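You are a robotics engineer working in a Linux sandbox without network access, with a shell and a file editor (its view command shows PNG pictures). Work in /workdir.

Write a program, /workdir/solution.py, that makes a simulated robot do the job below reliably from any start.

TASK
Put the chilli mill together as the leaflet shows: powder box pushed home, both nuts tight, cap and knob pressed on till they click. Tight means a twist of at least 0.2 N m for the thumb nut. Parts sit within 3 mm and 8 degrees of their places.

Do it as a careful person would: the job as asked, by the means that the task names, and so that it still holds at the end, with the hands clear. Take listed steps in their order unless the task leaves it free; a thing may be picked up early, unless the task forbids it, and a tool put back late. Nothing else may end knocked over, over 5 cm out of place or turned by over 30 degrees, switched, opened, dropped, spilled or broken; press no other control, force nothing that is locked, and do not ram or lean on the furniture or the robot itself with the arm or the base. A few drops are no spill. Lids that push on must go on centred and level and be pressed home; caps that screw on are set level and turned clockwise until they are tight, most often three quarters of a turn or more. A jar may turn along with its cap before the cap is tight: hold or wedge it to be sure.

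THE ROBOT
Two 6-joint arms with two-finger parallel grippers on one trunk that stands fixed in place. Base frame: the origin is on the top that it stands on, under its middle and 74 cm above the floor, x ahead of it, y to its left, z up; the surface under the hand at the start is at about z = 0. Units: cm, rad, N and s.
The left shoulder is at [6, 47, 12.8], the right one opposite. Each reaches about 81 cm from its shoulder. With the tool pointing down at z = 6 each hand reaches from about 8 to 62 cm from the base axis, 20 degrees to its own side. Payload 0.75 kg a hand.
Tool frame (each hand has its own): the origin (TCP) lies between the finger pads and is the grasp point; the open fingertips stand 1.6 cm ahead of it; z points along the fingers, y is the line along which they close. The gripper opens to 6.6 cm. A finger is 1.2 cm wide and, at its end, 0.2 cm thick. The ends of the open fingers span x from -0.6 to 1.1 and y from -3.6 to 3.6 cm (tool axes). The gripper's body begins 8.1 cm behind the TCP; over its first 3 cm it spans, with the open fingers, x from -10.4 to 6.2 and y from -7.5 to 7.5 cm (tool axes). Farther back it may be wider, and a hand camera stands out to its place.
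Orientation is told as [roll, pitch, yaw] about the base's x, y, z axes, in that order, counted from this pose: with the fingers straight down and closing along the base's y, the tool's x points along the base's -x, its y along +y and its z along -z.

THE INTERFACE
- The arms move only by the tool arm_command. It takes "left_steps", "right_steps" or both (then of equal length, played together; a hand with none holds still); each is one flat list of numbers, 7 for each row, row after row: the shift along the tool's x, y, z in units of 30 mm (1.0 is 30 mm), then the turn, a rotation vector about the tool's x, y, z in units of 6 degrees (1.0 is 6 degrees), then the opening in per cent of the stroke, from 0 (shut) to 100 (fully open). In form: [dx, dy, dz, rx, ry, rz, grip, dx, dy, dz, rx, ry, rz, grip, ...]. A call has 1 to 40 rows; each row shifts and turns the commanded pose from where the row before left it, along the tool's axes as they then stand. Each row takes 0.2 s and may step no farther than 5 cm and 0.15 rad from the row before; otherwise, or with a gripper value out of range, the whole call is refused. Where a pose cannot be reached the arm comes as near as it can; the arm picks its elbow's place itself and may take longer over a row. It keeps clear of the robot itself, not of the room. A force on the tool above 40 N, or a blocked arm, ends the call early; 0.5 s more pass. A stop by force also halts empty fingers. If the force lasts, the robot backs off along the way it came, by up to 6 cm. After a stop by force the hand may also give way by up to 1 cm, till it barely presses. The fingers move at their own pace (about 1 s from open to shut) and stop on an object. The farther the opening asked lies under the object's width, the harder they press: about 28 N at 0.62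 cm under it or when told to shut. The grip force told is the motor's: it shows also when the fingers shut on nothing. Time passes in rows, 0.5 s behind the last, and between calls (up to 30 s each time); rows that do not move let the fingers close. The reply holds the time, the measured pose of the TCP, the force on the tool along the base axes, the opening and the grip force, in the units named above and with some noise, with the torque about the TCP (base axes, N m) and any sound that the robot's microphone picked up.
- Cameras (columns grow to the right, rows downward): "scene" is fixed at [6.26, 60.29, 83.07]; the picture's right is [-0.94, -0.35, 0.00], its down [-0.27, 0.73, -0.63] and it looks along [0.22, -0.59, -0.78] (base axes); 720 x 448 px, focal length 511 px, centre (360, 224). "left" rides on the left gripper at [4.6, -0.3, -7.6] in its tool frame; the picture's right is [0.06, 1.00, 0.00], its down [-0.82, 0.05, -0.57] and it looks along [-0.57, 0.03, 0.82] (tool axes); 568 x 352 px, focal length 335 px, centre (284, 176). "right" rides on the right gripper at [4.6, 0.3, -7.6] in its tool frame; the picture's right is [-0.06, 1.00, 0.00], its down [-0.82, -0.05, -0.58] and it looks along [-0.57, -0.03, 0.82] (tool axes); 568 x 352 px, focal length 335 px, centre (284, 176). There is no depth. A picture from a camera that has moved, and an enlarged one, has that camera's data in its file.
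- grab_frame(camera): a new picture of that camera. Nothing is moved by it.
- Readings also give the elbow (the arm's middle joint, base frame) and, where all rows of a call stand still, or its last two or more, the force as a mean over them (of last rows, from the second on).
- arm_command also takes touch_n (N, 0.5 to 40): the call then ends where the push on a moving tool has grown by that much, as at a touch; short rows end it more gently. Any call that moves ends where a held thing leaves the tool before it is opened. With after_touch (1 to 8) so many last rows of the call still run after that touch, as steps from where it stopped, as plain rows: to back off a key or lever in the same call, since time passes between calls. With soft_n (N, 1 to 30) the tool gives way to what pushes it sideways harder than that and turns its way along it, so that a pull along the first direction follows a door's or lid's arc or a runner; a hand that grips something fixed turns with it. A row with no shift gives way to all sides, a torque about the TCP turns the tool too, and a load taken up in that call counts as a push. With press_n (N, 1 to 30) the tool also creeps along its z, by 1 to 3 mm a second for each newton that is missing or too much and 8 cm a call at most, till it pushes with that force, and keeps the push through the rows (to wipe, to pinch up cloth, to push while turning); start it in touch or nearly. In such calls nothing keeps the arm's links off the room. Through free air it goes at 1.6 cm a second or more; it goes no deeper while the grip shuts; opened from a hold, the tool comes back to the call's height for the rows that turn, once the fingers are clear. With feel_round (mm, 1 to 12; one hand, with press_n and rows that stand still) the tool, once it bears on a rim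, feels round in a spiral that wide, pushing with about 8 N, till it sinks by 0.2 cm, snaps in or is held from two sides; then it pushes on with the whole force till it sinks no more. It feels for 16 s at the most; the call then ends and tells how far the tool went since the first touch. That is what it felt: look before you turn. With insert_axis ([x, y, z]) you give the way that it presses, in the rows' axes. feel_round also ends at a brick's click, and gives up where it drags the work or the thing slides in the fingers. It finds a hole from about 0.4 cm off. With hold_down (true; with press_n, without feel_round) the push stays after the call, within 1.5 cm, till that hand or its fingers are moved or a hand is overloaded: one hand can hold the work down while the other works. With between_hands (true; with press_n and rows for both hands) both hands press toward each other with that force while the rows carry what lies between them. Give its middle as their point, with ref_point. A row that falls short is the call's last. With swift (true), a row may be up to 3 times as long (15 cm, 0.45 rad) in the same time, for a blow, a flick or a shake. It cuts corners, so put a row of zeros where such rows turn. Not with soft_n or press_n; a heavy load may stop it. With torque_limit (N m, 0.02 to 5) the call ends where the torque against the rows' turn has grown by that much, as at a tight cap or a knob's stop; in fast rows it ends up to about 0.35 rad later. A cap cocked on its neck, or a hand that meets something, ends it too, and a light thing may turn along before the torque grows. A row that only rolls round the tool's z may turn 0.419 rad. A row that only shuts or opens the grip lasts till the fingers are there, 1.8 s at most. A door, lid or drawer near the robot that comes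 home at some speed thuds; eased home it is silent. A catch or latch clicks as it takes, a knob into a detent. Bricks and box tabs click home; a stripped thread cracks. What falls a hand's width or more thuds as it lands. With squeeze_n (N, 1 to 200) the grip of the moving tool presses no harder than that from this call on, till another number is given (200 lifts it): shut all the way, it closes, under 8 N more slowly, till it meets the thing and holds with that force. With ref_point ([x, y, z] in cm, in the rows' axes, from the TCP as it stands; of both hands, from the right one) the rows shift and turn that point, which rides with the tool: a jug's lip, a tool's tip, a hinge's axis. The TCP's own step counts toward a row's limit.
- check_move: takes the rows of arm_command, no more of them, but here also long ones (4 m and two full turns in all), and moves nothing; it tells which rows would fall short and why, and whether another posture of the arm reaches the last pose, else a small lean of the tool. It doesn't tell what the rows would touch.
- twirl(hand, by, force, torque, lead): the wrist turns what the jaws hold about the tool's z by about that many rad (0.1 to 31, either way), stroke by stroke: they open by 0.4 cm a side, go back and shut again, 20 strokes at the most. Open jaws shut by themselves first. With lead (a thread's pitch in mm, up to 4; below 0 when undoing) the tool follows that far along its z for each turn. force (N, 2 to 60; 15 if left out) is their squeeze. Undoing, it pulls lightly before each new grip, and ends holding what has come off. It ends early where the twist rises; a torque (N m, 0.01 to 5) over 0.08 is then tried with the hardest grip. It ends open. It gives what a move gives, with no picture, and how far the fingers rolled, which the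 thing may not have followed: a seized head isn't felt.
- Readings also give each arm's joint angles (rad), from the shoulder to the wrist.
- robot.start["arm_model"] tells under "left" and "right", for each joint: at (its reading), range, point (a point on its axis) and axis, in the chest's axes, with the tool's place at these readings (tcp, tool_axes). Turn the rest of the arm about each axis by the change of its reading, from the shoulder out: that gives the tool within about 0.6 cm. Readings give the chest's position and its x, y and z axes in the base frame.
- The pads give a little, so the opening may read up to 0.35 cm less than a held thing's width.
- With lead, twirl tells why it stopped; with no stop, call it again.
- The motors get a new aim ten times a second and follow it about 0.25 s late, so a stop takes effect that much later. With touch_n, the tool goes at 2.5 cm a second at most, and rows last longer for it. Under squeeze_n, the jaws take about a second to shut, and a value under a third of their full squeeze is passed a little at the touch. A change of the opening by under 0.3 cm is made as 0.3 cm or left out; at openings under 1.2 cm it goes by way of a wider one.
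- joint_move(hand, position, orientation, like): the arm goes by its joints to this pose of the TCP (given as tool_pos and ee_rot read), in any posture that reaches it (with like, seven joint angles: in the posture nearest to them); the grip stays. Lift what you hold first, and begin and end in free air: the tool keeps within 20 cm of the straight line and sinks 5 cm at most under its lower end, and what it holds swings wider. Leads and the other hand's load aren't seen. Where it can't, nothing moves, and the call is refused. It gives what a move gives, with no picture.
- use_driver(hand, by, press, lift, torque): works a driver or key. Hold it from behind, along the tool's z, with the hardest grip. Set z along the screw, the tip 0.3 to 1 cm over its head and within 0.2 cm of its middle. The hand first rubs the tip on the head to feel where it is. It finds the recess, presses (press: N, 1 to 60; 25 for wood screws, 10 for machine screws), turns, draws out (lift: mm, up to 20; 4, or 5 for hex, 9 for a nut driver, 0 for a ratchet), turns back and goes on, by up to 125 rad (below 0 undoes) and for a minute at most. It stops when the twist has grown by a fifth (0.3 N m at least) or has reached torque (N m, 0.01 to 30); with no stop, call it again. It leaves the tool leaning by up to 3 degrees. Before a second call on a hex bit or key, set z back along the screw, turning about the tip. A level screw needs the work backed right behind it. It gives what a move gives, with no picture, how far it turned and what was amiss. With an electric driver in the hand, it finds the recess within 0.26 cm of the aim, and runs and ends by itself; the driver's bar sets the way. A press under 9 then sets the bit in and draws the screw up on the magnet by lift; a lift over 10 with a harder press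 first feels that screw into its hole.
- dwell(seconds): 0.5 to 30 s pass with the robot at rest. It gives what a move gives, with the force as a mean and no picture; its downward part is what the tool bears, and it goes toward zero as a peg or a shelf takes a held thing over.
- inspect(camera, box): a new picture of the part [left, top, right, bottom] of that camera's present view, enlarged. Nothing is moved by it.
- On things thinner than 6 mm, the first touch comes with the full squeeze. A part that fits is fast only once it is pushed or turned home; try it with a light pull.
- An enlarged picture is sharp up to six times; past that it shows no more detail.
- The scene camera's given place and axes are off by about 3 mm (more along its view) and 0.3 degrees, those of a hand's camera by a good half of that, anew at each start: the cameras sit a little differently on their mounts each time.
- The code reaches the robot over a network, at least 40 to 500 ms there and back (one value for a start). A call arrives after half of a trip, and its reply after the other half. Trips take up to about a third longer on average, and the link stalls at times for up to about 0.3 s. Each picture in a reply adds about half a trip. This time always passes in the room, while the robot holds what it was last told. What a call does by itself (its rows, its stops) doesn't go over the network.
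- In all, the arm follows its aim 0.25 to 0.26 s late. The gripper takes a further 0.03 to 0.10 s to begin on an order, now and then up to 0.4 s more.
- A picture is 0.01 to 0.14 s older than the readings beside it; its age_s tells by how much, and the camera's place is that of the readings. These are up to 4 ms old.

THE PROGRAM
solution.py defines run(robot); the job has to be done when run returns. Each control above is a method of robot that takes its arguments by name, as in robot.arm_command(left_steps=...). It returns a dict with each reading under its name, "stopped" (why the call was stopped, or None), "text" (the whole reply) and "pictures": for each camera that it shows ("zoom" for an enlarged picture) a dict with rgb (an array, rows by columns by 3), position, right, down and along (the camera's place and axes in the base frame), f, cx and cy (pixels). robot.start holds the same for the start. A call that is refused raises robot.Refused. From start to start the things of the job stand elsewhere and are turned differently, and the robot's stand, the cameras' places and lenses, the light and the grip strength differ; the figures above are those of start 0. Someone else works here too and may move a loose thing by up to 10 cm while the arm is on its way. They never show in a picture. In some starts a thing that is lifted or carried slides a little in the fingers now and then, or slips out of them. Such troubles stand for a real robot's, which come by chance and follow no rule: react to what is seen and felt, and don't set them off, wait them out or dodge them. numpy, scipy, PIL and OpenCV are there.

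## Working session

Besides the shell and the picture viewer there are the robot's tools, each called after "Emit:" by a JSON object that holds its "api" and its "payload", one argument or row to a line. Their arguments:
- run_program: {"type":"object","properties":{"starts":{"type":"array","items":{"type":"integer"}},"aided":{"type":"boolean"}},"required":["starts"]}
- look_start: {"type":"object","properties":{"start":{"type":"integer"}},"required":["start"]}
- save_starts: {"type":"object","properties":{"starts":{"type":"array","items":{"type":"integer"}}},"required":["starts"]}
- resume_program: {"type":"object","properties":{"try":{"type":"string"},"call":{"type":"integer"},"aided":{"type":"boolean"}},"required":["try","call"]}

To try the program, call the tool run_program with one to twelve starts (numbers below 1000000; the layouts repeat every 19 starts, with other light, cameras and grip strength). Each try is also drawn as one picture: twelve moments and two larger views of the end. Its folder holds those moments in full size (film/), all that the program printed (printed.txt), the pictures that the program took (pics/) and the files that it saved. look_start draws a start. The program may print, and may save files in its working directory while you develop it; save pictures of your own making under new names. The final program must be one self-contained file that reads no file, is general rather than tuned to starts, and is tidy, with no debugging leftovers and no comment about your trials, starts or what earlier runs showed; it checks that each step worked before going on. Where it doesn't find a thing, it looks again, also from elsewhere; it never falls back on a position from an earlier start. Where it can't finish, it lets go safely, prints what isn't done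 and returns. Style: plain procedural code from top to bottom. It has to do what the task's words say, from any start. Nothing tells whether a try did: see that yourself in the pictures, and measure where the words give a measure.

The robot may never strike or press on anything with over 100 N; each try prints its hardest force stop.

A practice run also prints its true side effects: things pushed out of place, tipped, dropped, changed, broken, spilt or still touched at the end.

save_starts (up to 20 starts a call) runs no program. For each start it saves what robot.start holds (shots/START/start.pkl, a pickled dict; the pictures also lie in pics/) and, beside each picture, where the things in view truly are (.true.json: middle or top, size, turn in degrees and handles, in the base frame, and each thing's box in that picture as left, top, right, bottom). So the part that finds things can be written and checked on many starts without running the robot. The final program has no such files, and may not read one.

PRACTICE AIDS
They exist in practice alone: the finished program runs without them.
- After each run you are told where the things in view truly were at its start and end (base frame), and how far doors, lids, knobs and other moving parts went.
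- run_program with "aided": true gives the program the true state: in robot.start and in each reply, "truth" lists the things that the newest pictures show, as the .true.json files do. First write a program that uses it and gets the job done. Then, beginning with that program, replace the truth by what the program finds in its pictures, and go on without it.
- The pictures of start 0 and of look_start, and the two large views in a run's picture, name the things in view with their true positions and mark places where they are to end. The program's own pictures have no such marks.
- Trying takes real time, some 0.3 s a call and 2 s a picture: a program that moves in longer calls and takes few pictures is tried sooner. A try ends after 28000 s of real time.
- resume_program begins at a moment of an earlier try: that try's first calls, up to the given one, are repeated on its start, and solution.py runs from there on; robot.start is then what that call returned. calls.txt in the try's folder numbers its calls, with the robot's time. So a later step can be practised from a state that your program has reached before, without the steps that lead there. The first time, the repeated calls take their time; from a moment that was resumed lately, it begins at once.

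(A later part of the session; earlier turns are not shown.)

```bash
cd /workdir; cat src/60*.py src/65*.py
```

```text
# ---------------------------------------------------------------- finding things

SIDE = {"left": 1, "right": -1}
HIGH = 24.0                                 # at this height the empty fingers clear everything on the table
STANCES = ((0, 7), (0.25, 11), (0.45, 16))  # for a look at the mill: the hand's lean, and how far it stands back

# How each thing is sought: the height of its foot, the yaws to try, and the least rating that counts as found.
SOUGHT = {
    "mill": (0.0, np.arange(18) * np.pi / 18, 1.1),
    "tray": (0.0, np.radians(np.arange(-12, 13, 4)), 1.3),
    "box": (TRAY_FLOOR, np.arange(24) * np.pi / 12, 1.0),
    "stand": (TRAY_FLOOR + 0.4, np.arange(6) * np.pi / 12, 1.6),
    "ring": (TRAY_FLOOR, [0], 1.0),
    "hopper": (TRAY_FLOOR, [0], 1.0),
    "bar": (1.2, np.arange(18) * np.pi / 18, 1.35),
    "nut": (TRAY_FLOOR, [0], 1.4),
    "spacer": (TRAY_FLOOR, [0], 1.0),
    "crank": (0.9, np.arange(24) * np.pi / 12, 1.1),
    "cap": (TRAY_FLOOR, [0], 0.5),
    "knob": (TRAY_FLOOR, [0], 1.8),
}


def kind_of(name):
    return name.split()[-1]


def on_bench(points):
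    """Where loose things may lie: within reach, and short of the leaflet with its pictures of them."""
    x, y = points[..., 0], np.abs(points[..., 1])
    return (x > 4) & (y < 60) & (x < np.where(y > 24, 60, 50))


def clear_of_mill(points):
    return on_bench(points) & (np.abs(carry(inverse(mill_place()), points)[..., :2]) > (7.5, 6.5)).any(-1)


def park(hand):
    travel(hand, hand_pose((20, SIDE[hand] * 33, 27), 0.0), HIGH, opening=STROKE)


def make_room(hand):
    if np.linalg.norm(tool(hand)[:2, 3] - mill_place()[:2, 3]) < 24:
        park(hand)


def lookout(hand, x, y):
    """Look down on the table round a point, from high up."""
    pose = hand_pose((x - 12, y, 30), 0.0)
    while posture(hand, pose) is None:
        shoulder = state["arms"][hand]["shoulder"]
        away = np.linalg.norm(pose[:2, 3] - shoulder[:2])
        pose = shifted(pose, np.sign(30 - away) * heading(bearing_from(hand, pose[:3, 3])))
        pose = hand_pose(pose[:3, 3], np.arctan2(y - pose[1, 3], x - pose[0, 3]))
    travel(hand, pose, HIGH, opening=STROKE)
    return look(hand)


def learn_white(view):
    """Take the camera's colour cast from the tray that fills most of this view."""
    pixels = np.argwhere(view["covered"][::4, ::4] == 0)[:, ::-1] * 4
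    spots = on_level(view, pixels, TRAY_FLOOR)
    column, row = pixels[(spots[:, 0] < 45) & (np.abs(np.abs(spots[:, 1]) - 28) < 17)].T
    tones = view["tones"][row, column]
    view["white"] = np.median(tones[tones[:, 0] > np.percentile(tones[:, 0], 90) - 0.35], axis=0)
    state["arms"][view["hand"]]["white"] = view["white"]


def rating(view, kind, found, others=()):
    shape = SHAPES[kind]
    return (likeness(view, shape, found["pose"], others) + found["share"]) * paint_share(view, shape, PAINTS[kind], found["pose"])


def pose_doubt(kind, shift, height, tilt=None):
    tilt = tilt or {"crank": 0.18, "bar": 0.03}.get(kind, 0.012)
    return spread((shift, shift, height), (tilt, tilt, 0.1 if len(SOUGHT[kind][1]) > 1 else 0.001))


def spot(view, kind, allowed=clear_of_mill, height=0.3, tilt=None):
    """The pose of the best thing of this kind in the view, or None."""
    level, yaws, best = SOUGHT[kind]
    pose = None
    for guess in scan(view, SHAPES[kind], PAINTS[kind], frame(level * UP), yaws, allowed, 4):
        found = fit([view], SHAPES[kind], guess, pose_doubt(kind, 0.4 + height / 2, height, tilt))
        if rating(view, kind, found) > best:
            best, pose = rating(view, kind, found), found["pose"]
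    return pose


def hand_shape(width, tips=((0.9, 0.8, -0.5, 1.5),)):
    """The hand as blocks, each told by half its width, its thickness and its two ends; the tips ample if not given."""
    steps = (*tips, (1.3, 2.2, -3.0, -0.5), (1.8, 4.0, -8.1, -3.0))
    return [block((-10.4, -7.5, -16), (6.2, 7.5, -8.1), BLACK)] + [
        block((-wide, side * width / 2, back), (wide + 0.2, side * (width / 2 + thick), front), BLACK)
        for wide, thick, back, front in steps for side in (-1, 1)]


def built(but=None):
    """The mill with the parts that are on it, as one shape."""
    return SHAPES["mill"] + [solid for name, seat in state["fitted"].items() if name != but
                             for solid in placed(SHAPES[kind_of(name)], seat)]


def in_the_way(view, but=None):
    """What may hide something in this view: the other hand, and the parts that are held."""
    hand = other(view["hand"])
    tapered = ((0.2, 0.3, 1.1, 1.6), (0.4, 0.5, 0.4, 1.1), (0.65, 0.8, -0.5, 0.4))
    solids = [(hand_shape(state["arms"][hand]["width"], tapered), tool(hand))]
    for holder, arm in state["arms"].items():
        if arm["held"] and arm["held"]["name"] != but:
            solids.append((SHAPES[kind_of(arm["held"]["name"])], tool(holder) @ arm["held"]["pose"]))
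    return solids


def fit_mill(view, slack=0.0):
    """Fit the mill near where it is taken to be; tells too how far off that is, in standard deviations."""
    rows, noise = seeming_motion(view)
    doubt = rows @ state["doubt"] @ rows.T + 2 * noise
    found = fit([view], built(), mill_place(), doubt + spread((slack, slack, 0), (0, 0, slack / 10)), in_the_way)
    miss = twist_between(mill_place(), found["pose"])
    return dict(found, surprise=np.sqrt(miss @ np.linalg.solve(doubt + 2 * found["doubt"], miss)))


def sight_mill(view, learning=True):
    """The mill's pose as this view shows it, or None. It is sought farther off if it isn't where it was."""
    known = mill_place()
    for slack in (0.4, 1.8, None):
        if slack is None:
            pose = spot(view, "mill", on_bench, 1.0, 0.04)
            if pose is None:
                return None
            set_mill_place(pose @ frame(yaw=np.pi * (abs(wrap(yaw_of(pose) - yaw_of(known))) > np.pi / 2)), 1.0, 0.05)
        found = fit_mill(view, slack or 0.4)
        if found["share"] > (0.5 if found["surprise"] > 3 else 0.42) and found["count"] > 20:
            if found["surprise"] > 3:
                set_mill_place(mill_place(), 0.7 + (slack or 0), 0.1)
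            return learn(view, found) if learning or found["surprise"] > 3 else found["pose"]
    set_mill_place(known, 1.0, 0.05)
    return None


def view_mill(hand, yaw, stances):
    """Look at the mill with the camera facing about that way; tells the view and the mill's pose in it."""
    centre = mill_place()[:3, 3]
    inward = -heading(bearing_from(hand, centre))
    for lean, back, nearer in [(lean, back, nearer) for nearer in range(0, 16, 3) for lean, back in stances]:
        pose = hand_pose(centre + (24 - 6 * lean) * UP - back * heading(yaw) + nearer * inward, yaw, lean)
        if posture(hand, pose) is not None and pose[0, 3] > 9:
            travel(hand, pose, HIGH)
            view = look(hand)
            return view, sight_mill(view)
    return None, None


def label_shows(view, mill):
    """Whether the face at the mill's -y bears the light label; None if the view doesn't show that face."""
    across, up = np.meshgrid(np.linspace(-1, 1, 16), np.linspace(0, 1, 4))
    lightness = []
    for x, z, percentile in ((3.2 * across, 5.6 + up, 70), (4.2 * np.sign(across) + 1.8 * across, 3 + 3 * up, 50)):
        points = carry(mill, np.dstack([x, 0 * x + FACE_Y, z]).reshape(-1, 3))
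        pixels = project(view, points)
        seen = in_sight(view, pixels)
        if unit(points.mean(0) - view["camera"][:3, 3]) @ mill[:3, 1] < 0.3 or seen.mean() < 0.35:
            return None
        lightness.append(np.percentile(sample(view["tones"], pixels[None, seen])[0, :, 0], percentile))
    return bool(lightness[0] - lightness[1] > 0.47)


def study_mill(hand):
    """Find the mill, calibrate this hand on it from several sides, and tell its front from its back if they show."""
    for x, y in ((32, 3 * SIDE[hand]), (36, -6 * SIDE[hand]), (22, 0), (32, 12 * SIDE[hand]), (44, 0)):
        if sight_mill(lookout(hand, x, y)) is not None:
            break
    else:
        raise Trouble("the mill was not found")
    toward = bearing_from(hand, mill_place()[:3, 3]) + 0.5 * SIDE[hand]
    square = toward + np.clip(wrap(yaw_of(mill_place()) + np.pi / 2 - toward, np.pi), -1.0, 1.0)
    for yaw, stances in ((square, STANCES[::-1]), (square + (0.9 if square < toward else -0.9), STANCES)):
        view, mill = view_mill(hand, yaw, stances)
        for half_turn in (0, np.pi) if mill is not None else ():
            label = label_shows(view, mill @ frame(yaw=half_turn))
            if label is not None and "front known" not in state:
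                state["mean"][-1] += half_turn + np.pi * (not label)
                state["front known"] = True


def study_tray(hand):
    """Find the hand's tray and keep a view that is centred on it."""
    for x, y in ((33, mill_place()[1, 3] + 29 * SIDE[hand]), (33, 22 * SIDE[hand]), (33, 36 * SIDE[hand])):
        view = lookout(hand, x, y)
        tray = spot(view, "tray", lambda points: SIDE[hand] * points[:, 1] > 8)
        if tray is not None:
            state["things"][hand + " tray"] = tray
            return
    raise Trouble("the %s tray was not found" % hand)


def survey():
    for hand in HANDS:
        hand_view(hand, state["robot"].start["pictures"][hand])
    set_mill_place(frame((32, 0, 0)), 0.1, 0.01)
    for hand in HANDS[::-1]:
        learn_white(lookout(hand, 32, 32 * SIDE[hand]))
    for hand in HANDS:
        study_mill(hand)
        study_tray(hand)
    for hand in HANDS:
        if "front known" not in state:
            make_room(other(hand))
            study_mill(hand)
    insist("front known" in state, "the mill's front was not told from its back")


def watch(hand, point, yaw, distance, leans=(0.0, 0.2, 0.4, 0.6)):
    """Aim the hand's camera at a point from that far off, facing `yaw`, with the first lean that is within reach."""
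    for lean in leans:
        pose = hand_pose(point, yaw, lean) @ frame((0.47 * distance - 4.6, 0, 7.6 - 0.88 * distance))
        if posture(hand, pose) is not None:
            travel(hand, pose, HIGH, opening=STROKE)
            return True
    return False


def search_for(hand, kind):
    """Look over the hand's side of the table for a part, first round its tray; tells the view and the part's pose."""
    x, y = state["things"][hand + " tray"][:2, 3]
    for dx, dy in ((1, 0), (8, -9), (8, 9), (-9, -9), (-9, 9), (16, 0), (0, -20), (0, 20), (-16, 0)):
        view = lookout(hand, x + dx, np.clip(y + dy * SIDE[hand], -52, 52))
        pose = spot(view, kind)
        if pose is not None:
            return view, pose
    raise Trouble("the %s was not found" % kind)


# ---------------------------------------------------------------- bringing the mill within reach of both hands

WORK_YAWS = np.radians([170, 175, 180, 185])        # the front faces the left arm and the posts stand abreast of the right one


def room_for_mill(mill):
    """The least gap between the mill's foot and a tray."""
    along = np.linspace(-1, 1, 15)
    outline = np.vstack([np.c_[7.5 * along, 0 * along + 6.5 * side, 0 * along] for side in (-1, 1)])
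    return min((np.abs(carry(inverse(state["things"][hand + " tray"]) @ mill, outline)[:, :2]) - (14, 15.5)).max(1).min()
               for hand in HANDS)


def work_stretch(mill):
    """The longest stretch that either arm needs to hold a part over the mill."""
    spots = (("left", (0, 0, 20.0)), ("right", (0, 0, 22.5)), ("right", (POST_X, 0, 19.3)), ("right", (-POST_X, 0, 19.3)))
    return max(stretch(hand, frame(carry(mill, point), FINGERS_DOWN)) for hand, point in spots)


def workplace():
    return min((frame((x, y, 0), yaw=yaw) for x in np.arange(18, 21.1, 1.0) for y in np.arange(-7, 7, 0.25) for yaw in WORK_YAWS),
               key=lambda mill: work_stretch(mill) + 0.35 * abs(mill[0, 3] - 19) + 5 * max(0, 1.0 - room_for_mill(mill)))


def legs(mill, goal):
    """The mill's way to the goal in short legs. It turns midway between the trays, where it has room."""
    middle = np.mean([state["things"][hand + " tray"][1, 3] for hand in HANDS])
    poses = []
    while len(poses) < 30:
        spin = wrap(yaw_of(goal) - yaw_of(mill))
        shift = (goal[:3, 3] if abs(spin) < 0.35 else np.array([22.0, middle, 0])) - mill[:3, 3]
        if abs(spin) < 0.1 and np.all(np.abs(shift[:2]) < (1.0, 0.6)):
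            break
        mill = frame(mill[:3, 3] + np.clip(shift, (-2.5, -1.5, 0), (2.5, 1.5, 0)), yaw=yaw_of(mill) + np.clip(spin, -0.28, 0.28))
        poses.append(mill)
    return poses


def legs_within_reach(hand, grip, poses):
    """How many of the mill's poses the hand can follow in this grip, and the longest stretch among them."""
    last, longest = None, 0.0
    for count, mill in enumerate(poses):
        joints = posture(hand, mill @ grip)
        if joints is None or abs(joints[5]) > 2.6 or last is not None and abs(joints[5] - last[5]) > 1:
            return count, -longest
        last, longest = joints, max(longest, stretch(hand, mill @ grip))
    return len(poses), -longest


def take_mill(goal):
    """Pinch the top plate between its outer edge and its hole, with the hand that can take it farthest."""
    way = [mill_place()] + legs(mill_place(), goal)
    grips = [(hand, hand_pose((0, side * 3.95, 8.7), yaw) @ frame((-0.2, 0, 0)))
             for hand in HANDS for side in (-1, 1) for yaw in (0, np.pi)]
    hand, grip = max(grips, key=lambda choice: legs_within_reach(*choice, way))
    if legs_within_reach(hand, grip, way)[0] < 2:
        raise Trouble("the mill is out of reach")
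    make_room(other(hand))
    state["watcher"] = None
    travel(hand, within_reach(hand, shifted(mill_place() @ grip, 10 * UP)), HIGH - 3, opening=STROKE)
    mill = sight_mill(look(hand))
    if mill is None or np.linalg.norm(mill[:2, 3] - way[0][:2, 3]) > 1.5:
        return None
    slide(hand, shifted(mill @ grip, 3.5 * UP), opening=5.2)
    mill = sight_mill(look(hand))
    if mill is None:
        return None
    creep(hand, shifted(mill @ grip, 1.6 * UP), gaps=(0.8, 0.0), within=0.1)
    slide(hand, mill @ grip, step=0.5, allow=0, touch_n=8)
    if 3.2 < set_fingers(hand, 0, squeeze_n=200) < 5.0:
        return hand
    let_go(hand, 5.2, 10 * UP)
    return None


def drag_mill(hand, goal):
    """Lead the pinched mill leg by leg, looking after each, for as long as the hand can follow."""
    height = tool(hand)[2, 3]
    for _ in range(24):
        mill, start = mill_place(), tool(hand)
        way = legs(mill, goal)
        grip = inverse(mill) @ start
        if not way or legs_within_reach(hand, grip, [mill, way[0]])[0] < 2:
            return
        reply = follow(hand, line(start, shifted(way[0] @ grip, 0.3 * (height - start[2, 3]) * UP), 1.0), rest=1)
        set_mill_place(tool(hand) @ inverse(grip), 0.7, 0.07)
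        mill = sight_mill(look(hand), learning=False)
        if mill is None:
            return
        set_mill_place(mill, 0.7, 0.07)
        if reply["stopped"] or state["arms"][hand]["width"] < 3.0:
            return


def place_mill():
    goal = workplace()
    for _ in range(7):
        miss = twist_between(mill_place(), goal)
        near = abs(miss[0]) < 1.6 and abs(miss[1]) < 1.2 and abs(miss[5]) < 0.14
        if near and work_stretch(mill_place()) < REACH - 0.5 or not legs(mill_place(), goal):
            return
        hand = take_mill(goal)
        if hand:
            drag_mill(hand, goal)
            let_go(hand, 5.2, 10 * UP)
            set_mill_place(mill_place(), 0.7, 0.07)
        if not hand or sight_mill(look(hand)) is None:
            hand = min(HANDS, key=lambda hand: np.linalg.norm(tool(hand)[:2, 3] - mill_place()[:2, 3]))
            study_mill(hand)
    raise Trouble("the mill could not be brought within reach of both hands")
```

```bash
cd /workdir; cat src/70*.py src/75*.py
```

```text
# ---------------------------------------------------------------- taking parts

ALL_ROUND = np.arange(16) * np.pi / 8
ACROSS = (0.0, np.pi)                       # facing along the posts, square to the view of the hand that watches
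PAD = frame((-0.2, 0, 0))                   # the pads' middle lies a little to the side of the TCP


def upright_grips(height, yaws=ALL_ROUND):
    return [hand_pose((0, 0, height), yaw) @ PAD for yaw in yaws]


# For each part: the hand that fits it, the tool's possible poses on it, its width there, the ways that the tool
# may face at the mill, and the height over its seat at which it is brought in.
PARTS = {
    "box": {"hand": "left", "grips": [hand_pose((-1.9 * np.cos(yaw), -3.7, 3.0), yaw) for yaw in ACROSS], "width": 1.0},
    "spindle": {"hand": "left", "grips": upright_grips(9.6, ALL_ROUND[::4]), "width": 0.9, "facings": ACROSS, "over": 4.2},
    "ring": {"hand": "left", "grips": [hand_pose((0, 0, 2.6), yaw, 0.7) @ frame((-0.1, 0, -0.1)) for yaw in ALL_ROUND],
             "width": 4.2, "facings": (np.pi / 2,), "over": 13.3},
    "hopper": {"hand": "left", "width": 0.25, "facings": (0.0,), "over": 12.3,
               "grips": [frame(yaw=yaw) @ frame((0, -4.15, 4.8), turn([0.27, 0, 0]) @ FINGERS_DOWN) @ PAD for yaw in ALL_ROUND]},
    "bar": {"hand": "right", "grips": upright_grips(1.1, ACROSS), "width": 2.4, "facings": ACROSS, "over": 6.7},
    "nut": {"hand": "right", "grips": [hand_pose((0, 0, 1.9), yaw) for yaw in ALL_ROUND], "width": 2.6,
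            "facings": ACROSS, "over": 2.8},
    "spacer": {"hand": "right", "grips": upright_grips(1.9), "width": 1.9, "facings": ACROSS, "over": 6.0},
    "crank": {"hand": "right", "grips": upright_grips(2.2, ACROSS), "width": 2.0, "facings": ACROSS, "over": 4.0},
    "cap": {"hand": "right", "grips": upright_grips(2.05), "width": 1.8, "facings": ACROSS, "over": 2.5},
    "knob": {"hand": "right", "grips": upright_grips(3.2), "width": 2.65, "facings": ACROSS, "over": 4.0},
}


def along(pose, distance):
    return pose @ frame((0, 0, distance))


def held_pose(hand):
    return tool(hand) @ state["arms"][hand]["held"]["pose"]


def tool_for(hand, pose):
    """Where the tool has to be for the held part to have this pose."""
    return pose @ inverse(state["arms"][hand]["held"]["pose"])


def sought_as(name):
    return "stand" if name == "spindle" else kind_of(name)


def strain(hand, poses):
    """How awkward it is for the arm to take up these poses."""
    cost = 0.0
    for pose in poses:
        joints = posture(hand, pose)
        if joints is None:
            return np.inf
        cost += max(0, stretch(hand, pose) - 54) ** 2 / 10 + 0.3 * joints[3] ** 2 + 0.1 * joints[5] ** 2
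    return cost


def surface(shape, pose):
    return carry(pose, np.vstack([edges_of(solid, eye, 0.6)[0] for solid in shape for eye in ((90, 0, 0), (0, 90, 0))]))


def neighbours(hand, name, view, pose):
    """Points on what stands round a part: the mill, the tray's rim and the other loose parts in the view."""
    points = [surface(built(), mill_place()), surface(SHAPES["tray"], state["things"][hand + " tray"])]
    points[1][:, 2] = np.where(points[1][:, 2] > points[1][:, 2].mean(), TRAY_RIM, 0.0)
    loose = {sought_as(part) for part in SEATS if part not in state["fitted"] and part != name
             and PARTS[kind_of(part)]["hand"] == hand}
    for kind in sorted(loose):
        near = spot(view, kind, lambda spots: np.abs(np.linalg.norm((spots - pose[:3, 3])[:, :2], axis=1) - 9) < 7)
        if near is not None:
            points.append(surface(SHAPES[kind], near))
    return np.vstack(points)


def crowding(pose, opening, points):
    """How badly the hand at this pose comes too near the points."""
    points = carry(inverse(pose), points)
    gap = min(np.maximum(solid["corners"].min(0) - points, points - solid["corners"].max(0)).max(1).min()
              for solid in hand_shape(opening))
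    return 10 * max(0, 1.0 - gap) ** 2


def seat_of(name):
    """A part's place in the mill's frame. The knob's follows the crank, which droops a little."""
    if name == "knob" and "crank" in state["fitted"]:
        return frame(carry(state["fitted"]["crank"], (PIN_X, 0, 2.7)) - 2.0 * UP)
    return SEATS[name]


def seats_for(name, grip):
    """The turns of the part's seat at which the tool, in this grip, faces as it may."""
    facings = PARTS[kind_of(name)].get("facings")
    return [frame(seat_of(name)[:3, 3], yaw=yaw - facing(grip)) for yaw in facings] if facings else [seat_of(name)]


def awkwardness(hand, pose, width, points, failed):
    """The cost of gripping at this pose of the tool: for the arm, for what stands near, and if the like has failed."""
    return (strain(hand, [pose, shifted(pose, 3 * UP)]) + crowding(pose, width + 1.6, points)
            + crowding(along(pose, -3.5), STROKE, points)
            + sum(4.0 for tried in failed if np.linalg.norm(twist_between(tried, pose)[3:]) < 0.6))


def best_grip(hand, name, pose, points, failed):
    """The grip and the turn of the seat that suit the arm best, both where the part lies and at the mill, and their cost."""
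    part, choices = PARTS[kind_of(name)], []
    for grip in part["grips"]:
        here = awkwardness(hand, pose @ grip, part["width"], points, failed)
        for seat in seats_for(name, grip):
            there = mill_place() @ seat @ grip
            choices.append((here + strain(hand, [there, shifted(there, part.get("over", 2) * UP)]), grip, seat, here))
    cost, grip, seat, here = min(choices, key=lambda choice: choice[0])
    return grip, seat, here if cost < np.inf else cost


def seen_at(view, kind, guess, shift, height, tilt=None):
    """The part's pose if the view shows it near the guess, else None."""
    found = fit([view], SHAPES[kind], guess, pose_doubt(kind, shift, height, tilt))
    return found["pose"] if rating(view, kind, found) > 0.8 * SOUGHT[kind][2] else None


def holds(hand, width):
    return -0.4 < state["arms"][hand]["width"] - width < 0.25


def grasp(hand, name, pose, grip, width):
    """Close in on a part by sight and shut the fingers on it where it is that wide; tells whether it is in the hand."""
    kind, opening = sought_as(name), width + 1.6
    travel(hand, within_reach(hand, along(pose @ grip, -7)), HIGH - 4, opening=STROKE)
    pose = seen_at(look(hand), kind, pose, 0.6, 0.3)
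    if pose is None:
        return None
    slide(hand, within_reach(hand, along(pose @ grip, -3.5)))
    pose = seen_at(look(hand), kind, pose, 0.25, 0.25)
    if pose is None:
        return None
    set_fingers(hand, opening)
    if creep(hand, pose @ grip, way=(pose @ grip)[:3, 2], gaps=(2.2, 1.3, 0.6, 0.25, 0.0), beyond=0.2) < 0.4:
        set_fingers(hand, 0, squeeze_n=200)
    if holds(hand, width):
        state["arms"][hand]["held"] = {"name": name, "pose": inverse(grip), "width": width, "from": pose}
        slide(hand, within_reach(hand, shifted(tool(hand), 3.5 * UP)), step=0.9)
        if holds(hand, width):
            return True
    let_go(hand, opening, -5 * tool(hand)[:3, 2])
    return False


def glint_on_hub(view, pose):
    """How much lighter than the rest the lightest part of the crank's hub is: much, where the pin is taken for it."""
    x, y = np.meshgrid(*[np.linspace(-0.7, 0.7, 12)] * 2)
    lightness = sample(view["tones"], project(view, carry(pose, np.dstack([x, y, 0 * x + 1.55]))))[..., 0]
    return np.percentile(lightness, 92) - np.percentile(lightness, 40)


def study_crank(hand, rough):
    """The crank's pose by a closer look, or None: it may lie aslant, and from afar its two ends look alike."""
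    centre = np.array([PIN_X / 2, 0, 0.7])
    middle = carry(rough, centre)
    lookout(hand, *middle[:2])
    view, best, pose = look(hand, middle, 3.0), 1.0, None
    for half_turn in (0, np.pi):
        for cant in (0.0, -0.4, 0.4):
            guess = frame(middle, yaw=yaw_of(rough) + half_turn) @ frame(axes=turn([cant, 0, 0])) @ frame(-centre)
            found = fit([view], SHAPES["crank"], guess, pose_doubt("crank", 0.6, 0.7))
            merit = rating(view, "crank", found) - glint_on_hub(view, found["pose"])
            if merit > best:
                best, pose = merit, found["pose"]
    return pose


def bare_places(hand, view):
    """Poses in which the crank would lie flat on the tray where the view shows nothing else, the barest first."""
    bare = cv2.blur(painted(view, PAINTS["tray"]).astype(np.float32), (5, 5)) > 0.8
    x, y = np.meshgrid(np.arange(-3.0, 9.6, 0.7), np.arange(-2.8, 2.9, 0.7))
    ground, tray, places = np.dstack([x, y, 0 * x]).reshape(-1, 3), state["things"][hand + " tray"], []
    for x, y in np.mgrid[-10:11:2, -12:13:2].reshape(2, -1).T:
        for yaw in ALL_ROUND[::2]:
            pose = frame((x, y, 0), yaw=yaw)
            if np.all(np.abs(carry(pose, ground)[:, :2]) < (13, 14.5)):
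                pose = frame((*carry(tray, (x, y, 0))[:2], TRAY_FLOOR), yaw=yaw_of(tray) + yaw)
                pixels = project(view, carry(pose, ground))
                column, row = pixels[in_sight(view, pixels)].astype(int).T
                places.append((1 - bare[row, column].sum() / len(ground), pose))
    return sorted(places, key=lambda place: place[0])[:80]


def lay_crank_flat(hand, view, pose, points, failed):
    """Lift the crank by its pin and lay it where the fingers have room at its hub."""
    grips = [frame((PIN_X, 0, 0)) @ grip for grip in upright_grips(3.05, ALL_ROUND[::2])]
    grip = min(grips, key=lambda grip: awkwardness(hand, pose @ grip, 0.7, points, failed) + 3 * abs(grip[1, 1]))
    if posture(hand, pose @ grip) is None:
        raise Trouble("the crank lies out of reach")

    def cost(share, place):
        return (60 * share + awkwardness(hand, place @ grip, 0.7, points, ()) + best_grip(hand, "crank", place, points, ())[2]
                + 0.3 * abs(wrap(yaw_of(place) - yaw_of(pose))) + 0.03 * np.linalg.norm(place[:3, 3] - pose[:3, 3]))

    place = min(bare_places(hand, view), key=lambda choice: cost(*choice))[1]
    outcome = grasp(hand, "crank", pose, grip, 0.7)
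    if outcome:
        travel(hand, shifted(place @ grip, 1.8 * UP), 9.0, step=2.2)
        creep(hand, place @ grip, gaps=(1.0, 0.5, 0.1), within=0.5)
        let_go(hand, 2.3, 5 * UP)
    failed[:] = [] if outcome else failed + [pose @ grip] * (outcome is False)


def take(hand, name):
    """Find a part and pick it up; tells its seat, turned to suit the grip."""
    failed, laid = [], 0
    for _ in range(8):
        view, pose = search_for(hand, sought_as(name))
        points = neighbours(hand, name, view, pose)
        pose = study_crank(hand, pose) if name == "crank" else pose
        if pose is None:
            continue
        grip, seat, cost = best_grip(hand, name, pose, points, failed)
        if name == "crank" and (cost > 1.5 + 3 * laid or tilt_of(pose) > 0.2):
            lay_crank_flat(hand, view, pose, points, failed)
            laid += 1
            continue
        if cost == np.inf:
            raise Trouble("the %s lies out of reach" % name)
        outcome = grasp(hand, name, pose, grip, PARTS[kind_of(name)]["width"])
        if outcome:
            return seat
        failed += [pose @ grip] * (outcome is False)
    raise Trouble("the %s could not be picked up" % name)


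# ---------------------------------------------------------------- bringing a held part to its seat

def watch_mill(hand, point):
    """Set this hand's camera on a point of the mill, from its own side, while the other hand works there."""
    make_room(other(hand))
    yaw = yaw_of(mill_place()) + SIDE[hand] * np.pi / 2
    leans = (0.3, 0.4, 0.5) if point[2] < 8 else (0.6, 0.5, 0.7, 0.4)
    if not any(watch(hand, carry(mill_place(), point), yaw + swing, 31, leans) for swing in (0, 0.3, -0.3)):
        raise Trouble("the %s hand cannot watch the mill" % hand)
    set_mill_place(mill_place(), 0.5, 0.03)
    if sight_mill(look(hand)) is None:
        raise Trouble("the mill is not to be seen")
    state["watcher"] = (hand, point)


def anchor(view):
    """Set the view's camera so that it shows the mill just where that is taken to be, if it shows enough of it."""
    found = fit_mill(view)
    if found["share"] < 0.4 or found["count"] < 25:
        return False
    view["camera"] = mill_place() @ inverse(found["pose"]) @ view["camera"]
    return True


def both_views(hand):
    """An enlarged view from the other hand, which watches, and this hand's own: those that show the mill."""
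    watched = look(other(hand), carry(mill_place(), state["watcher"][1]), 1.8)
    sight_mill(watched, learning=False)
    return [view for view in (watched, look(hand)) if anchor(view)]


def measure(views, name, guess, doubt):
    return fit(views, SHAPES[kind_of(name)], guess, doubt, lambda view: in_the_way(view, name) + [(built(name), mill_place())])


def grip_doubt(hand, slip):
    """The doubt of the held part's pose: a little all round, and `slip` in the plane of the finger pads.

    The box's droop is left out: it shows badly from behind, and the mill's ledge takes it up."""
    rocking = 0 if state["arms"][hand]["held"]["name"] == "box" else slip / 8
    motion = lever(held_pose(hand)[:3, 3] - tool(hand)[:3, 3]) @ np.kron(np.eye(2), tool(hand)[:3, :3])
    return spread(0.12, 0.006) + motion @ spread((slip, 0, slip), (rocking, slip / 4, slip / 12)) @ motion.T


def gauge(hand):
    """Measure how the held part lies toward the mill; tells whether it was seen in the hand."""
    held, views = state["arms"][hand]["held"], both_views(hand)
    firm, slipped = (measure(views, held["name"], held_pose(hand), grip_doubt(hand, slip)) for slip in (0.04, 0.4))
    found = slipped if slipped["share"] > firm["share"] + 0.06 else firm
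    seen = holds(hand, held["width"]) and found["count"] > 11 and found["share"] > (0.27 if found["count"] > 40 else 0.38)
    if seen:
        held["pose"] = inverse(tool(hand)) @ found["pose"]
    return seen


def above(hand, seat, height):
    """The tool's pose that holds the part that high over its seat."""
    return tool_for(hand, shifted(mill_place() @ seat, height * UP))


def height_over(hand, seat):
    return held_pose(hand)[2, 3] - seat[2, 3]


def bring(hand, name, seat):
    """Carry the held part in from the hand's own side, to hang over its seat."""
    hover = within_reach(hand, above(hand, seat, PARTS[kind_of(name)]["over"] + SAG))
    travel(hand, shifted(hover, -8 * SIDE[hand] * mill_place()[:3, 1]), hover[2, 3])
    slide(hand, hover, step=2.0)
    view = look(hand)
    found = fit_mill(view)
    if found["share"] > 0.55 and found["count"] > 25:
        learn(view, found)


def foot(hand):
    return state["arms"][hand]["held"]["pose"][:3, 3]


def sink(hand, seat, height, step, within, give):
    """Creep down till the held part is that high over its seat, keeping its foot over the seat."""
    count = max(1, int(np.ceil((height_over(hand, seat) - height) / step)))
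    creep(hand, above(hand, seat, height), foot(hand), gaps=step * np.arange(count)[::-1], within=within, give=give)


def enter(hand, seat, mouth, wide, swing):
    """Lower the held part into a fit that begins `mouth` over its seat.

    On the rim it is rubbed round lightly, in circles of up to `wide`, and turned to and fro by up to `swing`."""
    sink(hand, seat, mouth + 0.15, 0.35, 0.1 if wide >= 0.25 else 0.3, 0.04)
    nudge(hand, [above(hand, seat, mouth - depth) for depth in (0.1, 0.4)], foot(hand), give=0.03, rest=1)
    for share in (0.0, 0.3, 0.55, 0.8, 1.0):
        height = height_over(hand, seat)
        if height < mouth - 0.22:
            return True
        ring = [shifted(seat, share * wide * heading(angle)) @ frame(yaw=share * swing * np.sin(angle))
                for angle in np.linspace(0, 2 * np.pi, 14 if share else 0)]
        poses = [above(hand, place, height - (0.1 if share else 0.25)) for place in ring + [seat]]
        nudge(hand, poses, foot(hand), RUBBING if share else FINE, 0.06, rest=1)
    return height_over(hand, seat) < mouth - 0.22


def lower(hand, seat, height):
    """Go straight down from where the fit has taken the part, till it is that high over its seat."""
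    goal = shifted(tool(hand), (height - height_over(hand, seat)) * UP)
    nudge(hand, line(tool(hand), goal, 0.4), foot(hand))
    nudge(hand, [goal], foot(hand), give=0.03, rest=1)


def place_of(hand, name, seat):
    """The pose in the mill's frame of a part that lies at or near its seat, or None if it isn't seen there."""
    views = both_views(hand)
    close, askew = (measure(views, name, mill_place() @ seat, doubt)
                    for doubt in (spread(0.2, 0.025), spread((0.25, 0.25, 0.6), (0.13, 0.13, 0.1))))
    found = askew if askew["share"] > close["share"] + 0.1 else close
    return inverse(mill_place()) @ found["pose"] if found["share"] > 0.38 else None


def seated(hand, name, seat, proud=0.0):
    """Look, twice if need be, whether the part lies at its seat or up to `proud` over it; if so, note where it is."""
    seat = shifted(seat, proud / 2 * UP)
    for _ in range(2):
        pose = place_of(hand, name, seat)
        if pose is not None:
            miss = pose[:3, 3] - seat[:3, 3]
            if np.linalg.norm(miss[:2]) < 0.27 and abs(miss[2]) < 0.35 + proud / 2 and tilt_of(pose) < 0.1:
                state["fitted"][name] = pose
                return True
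    return False
```

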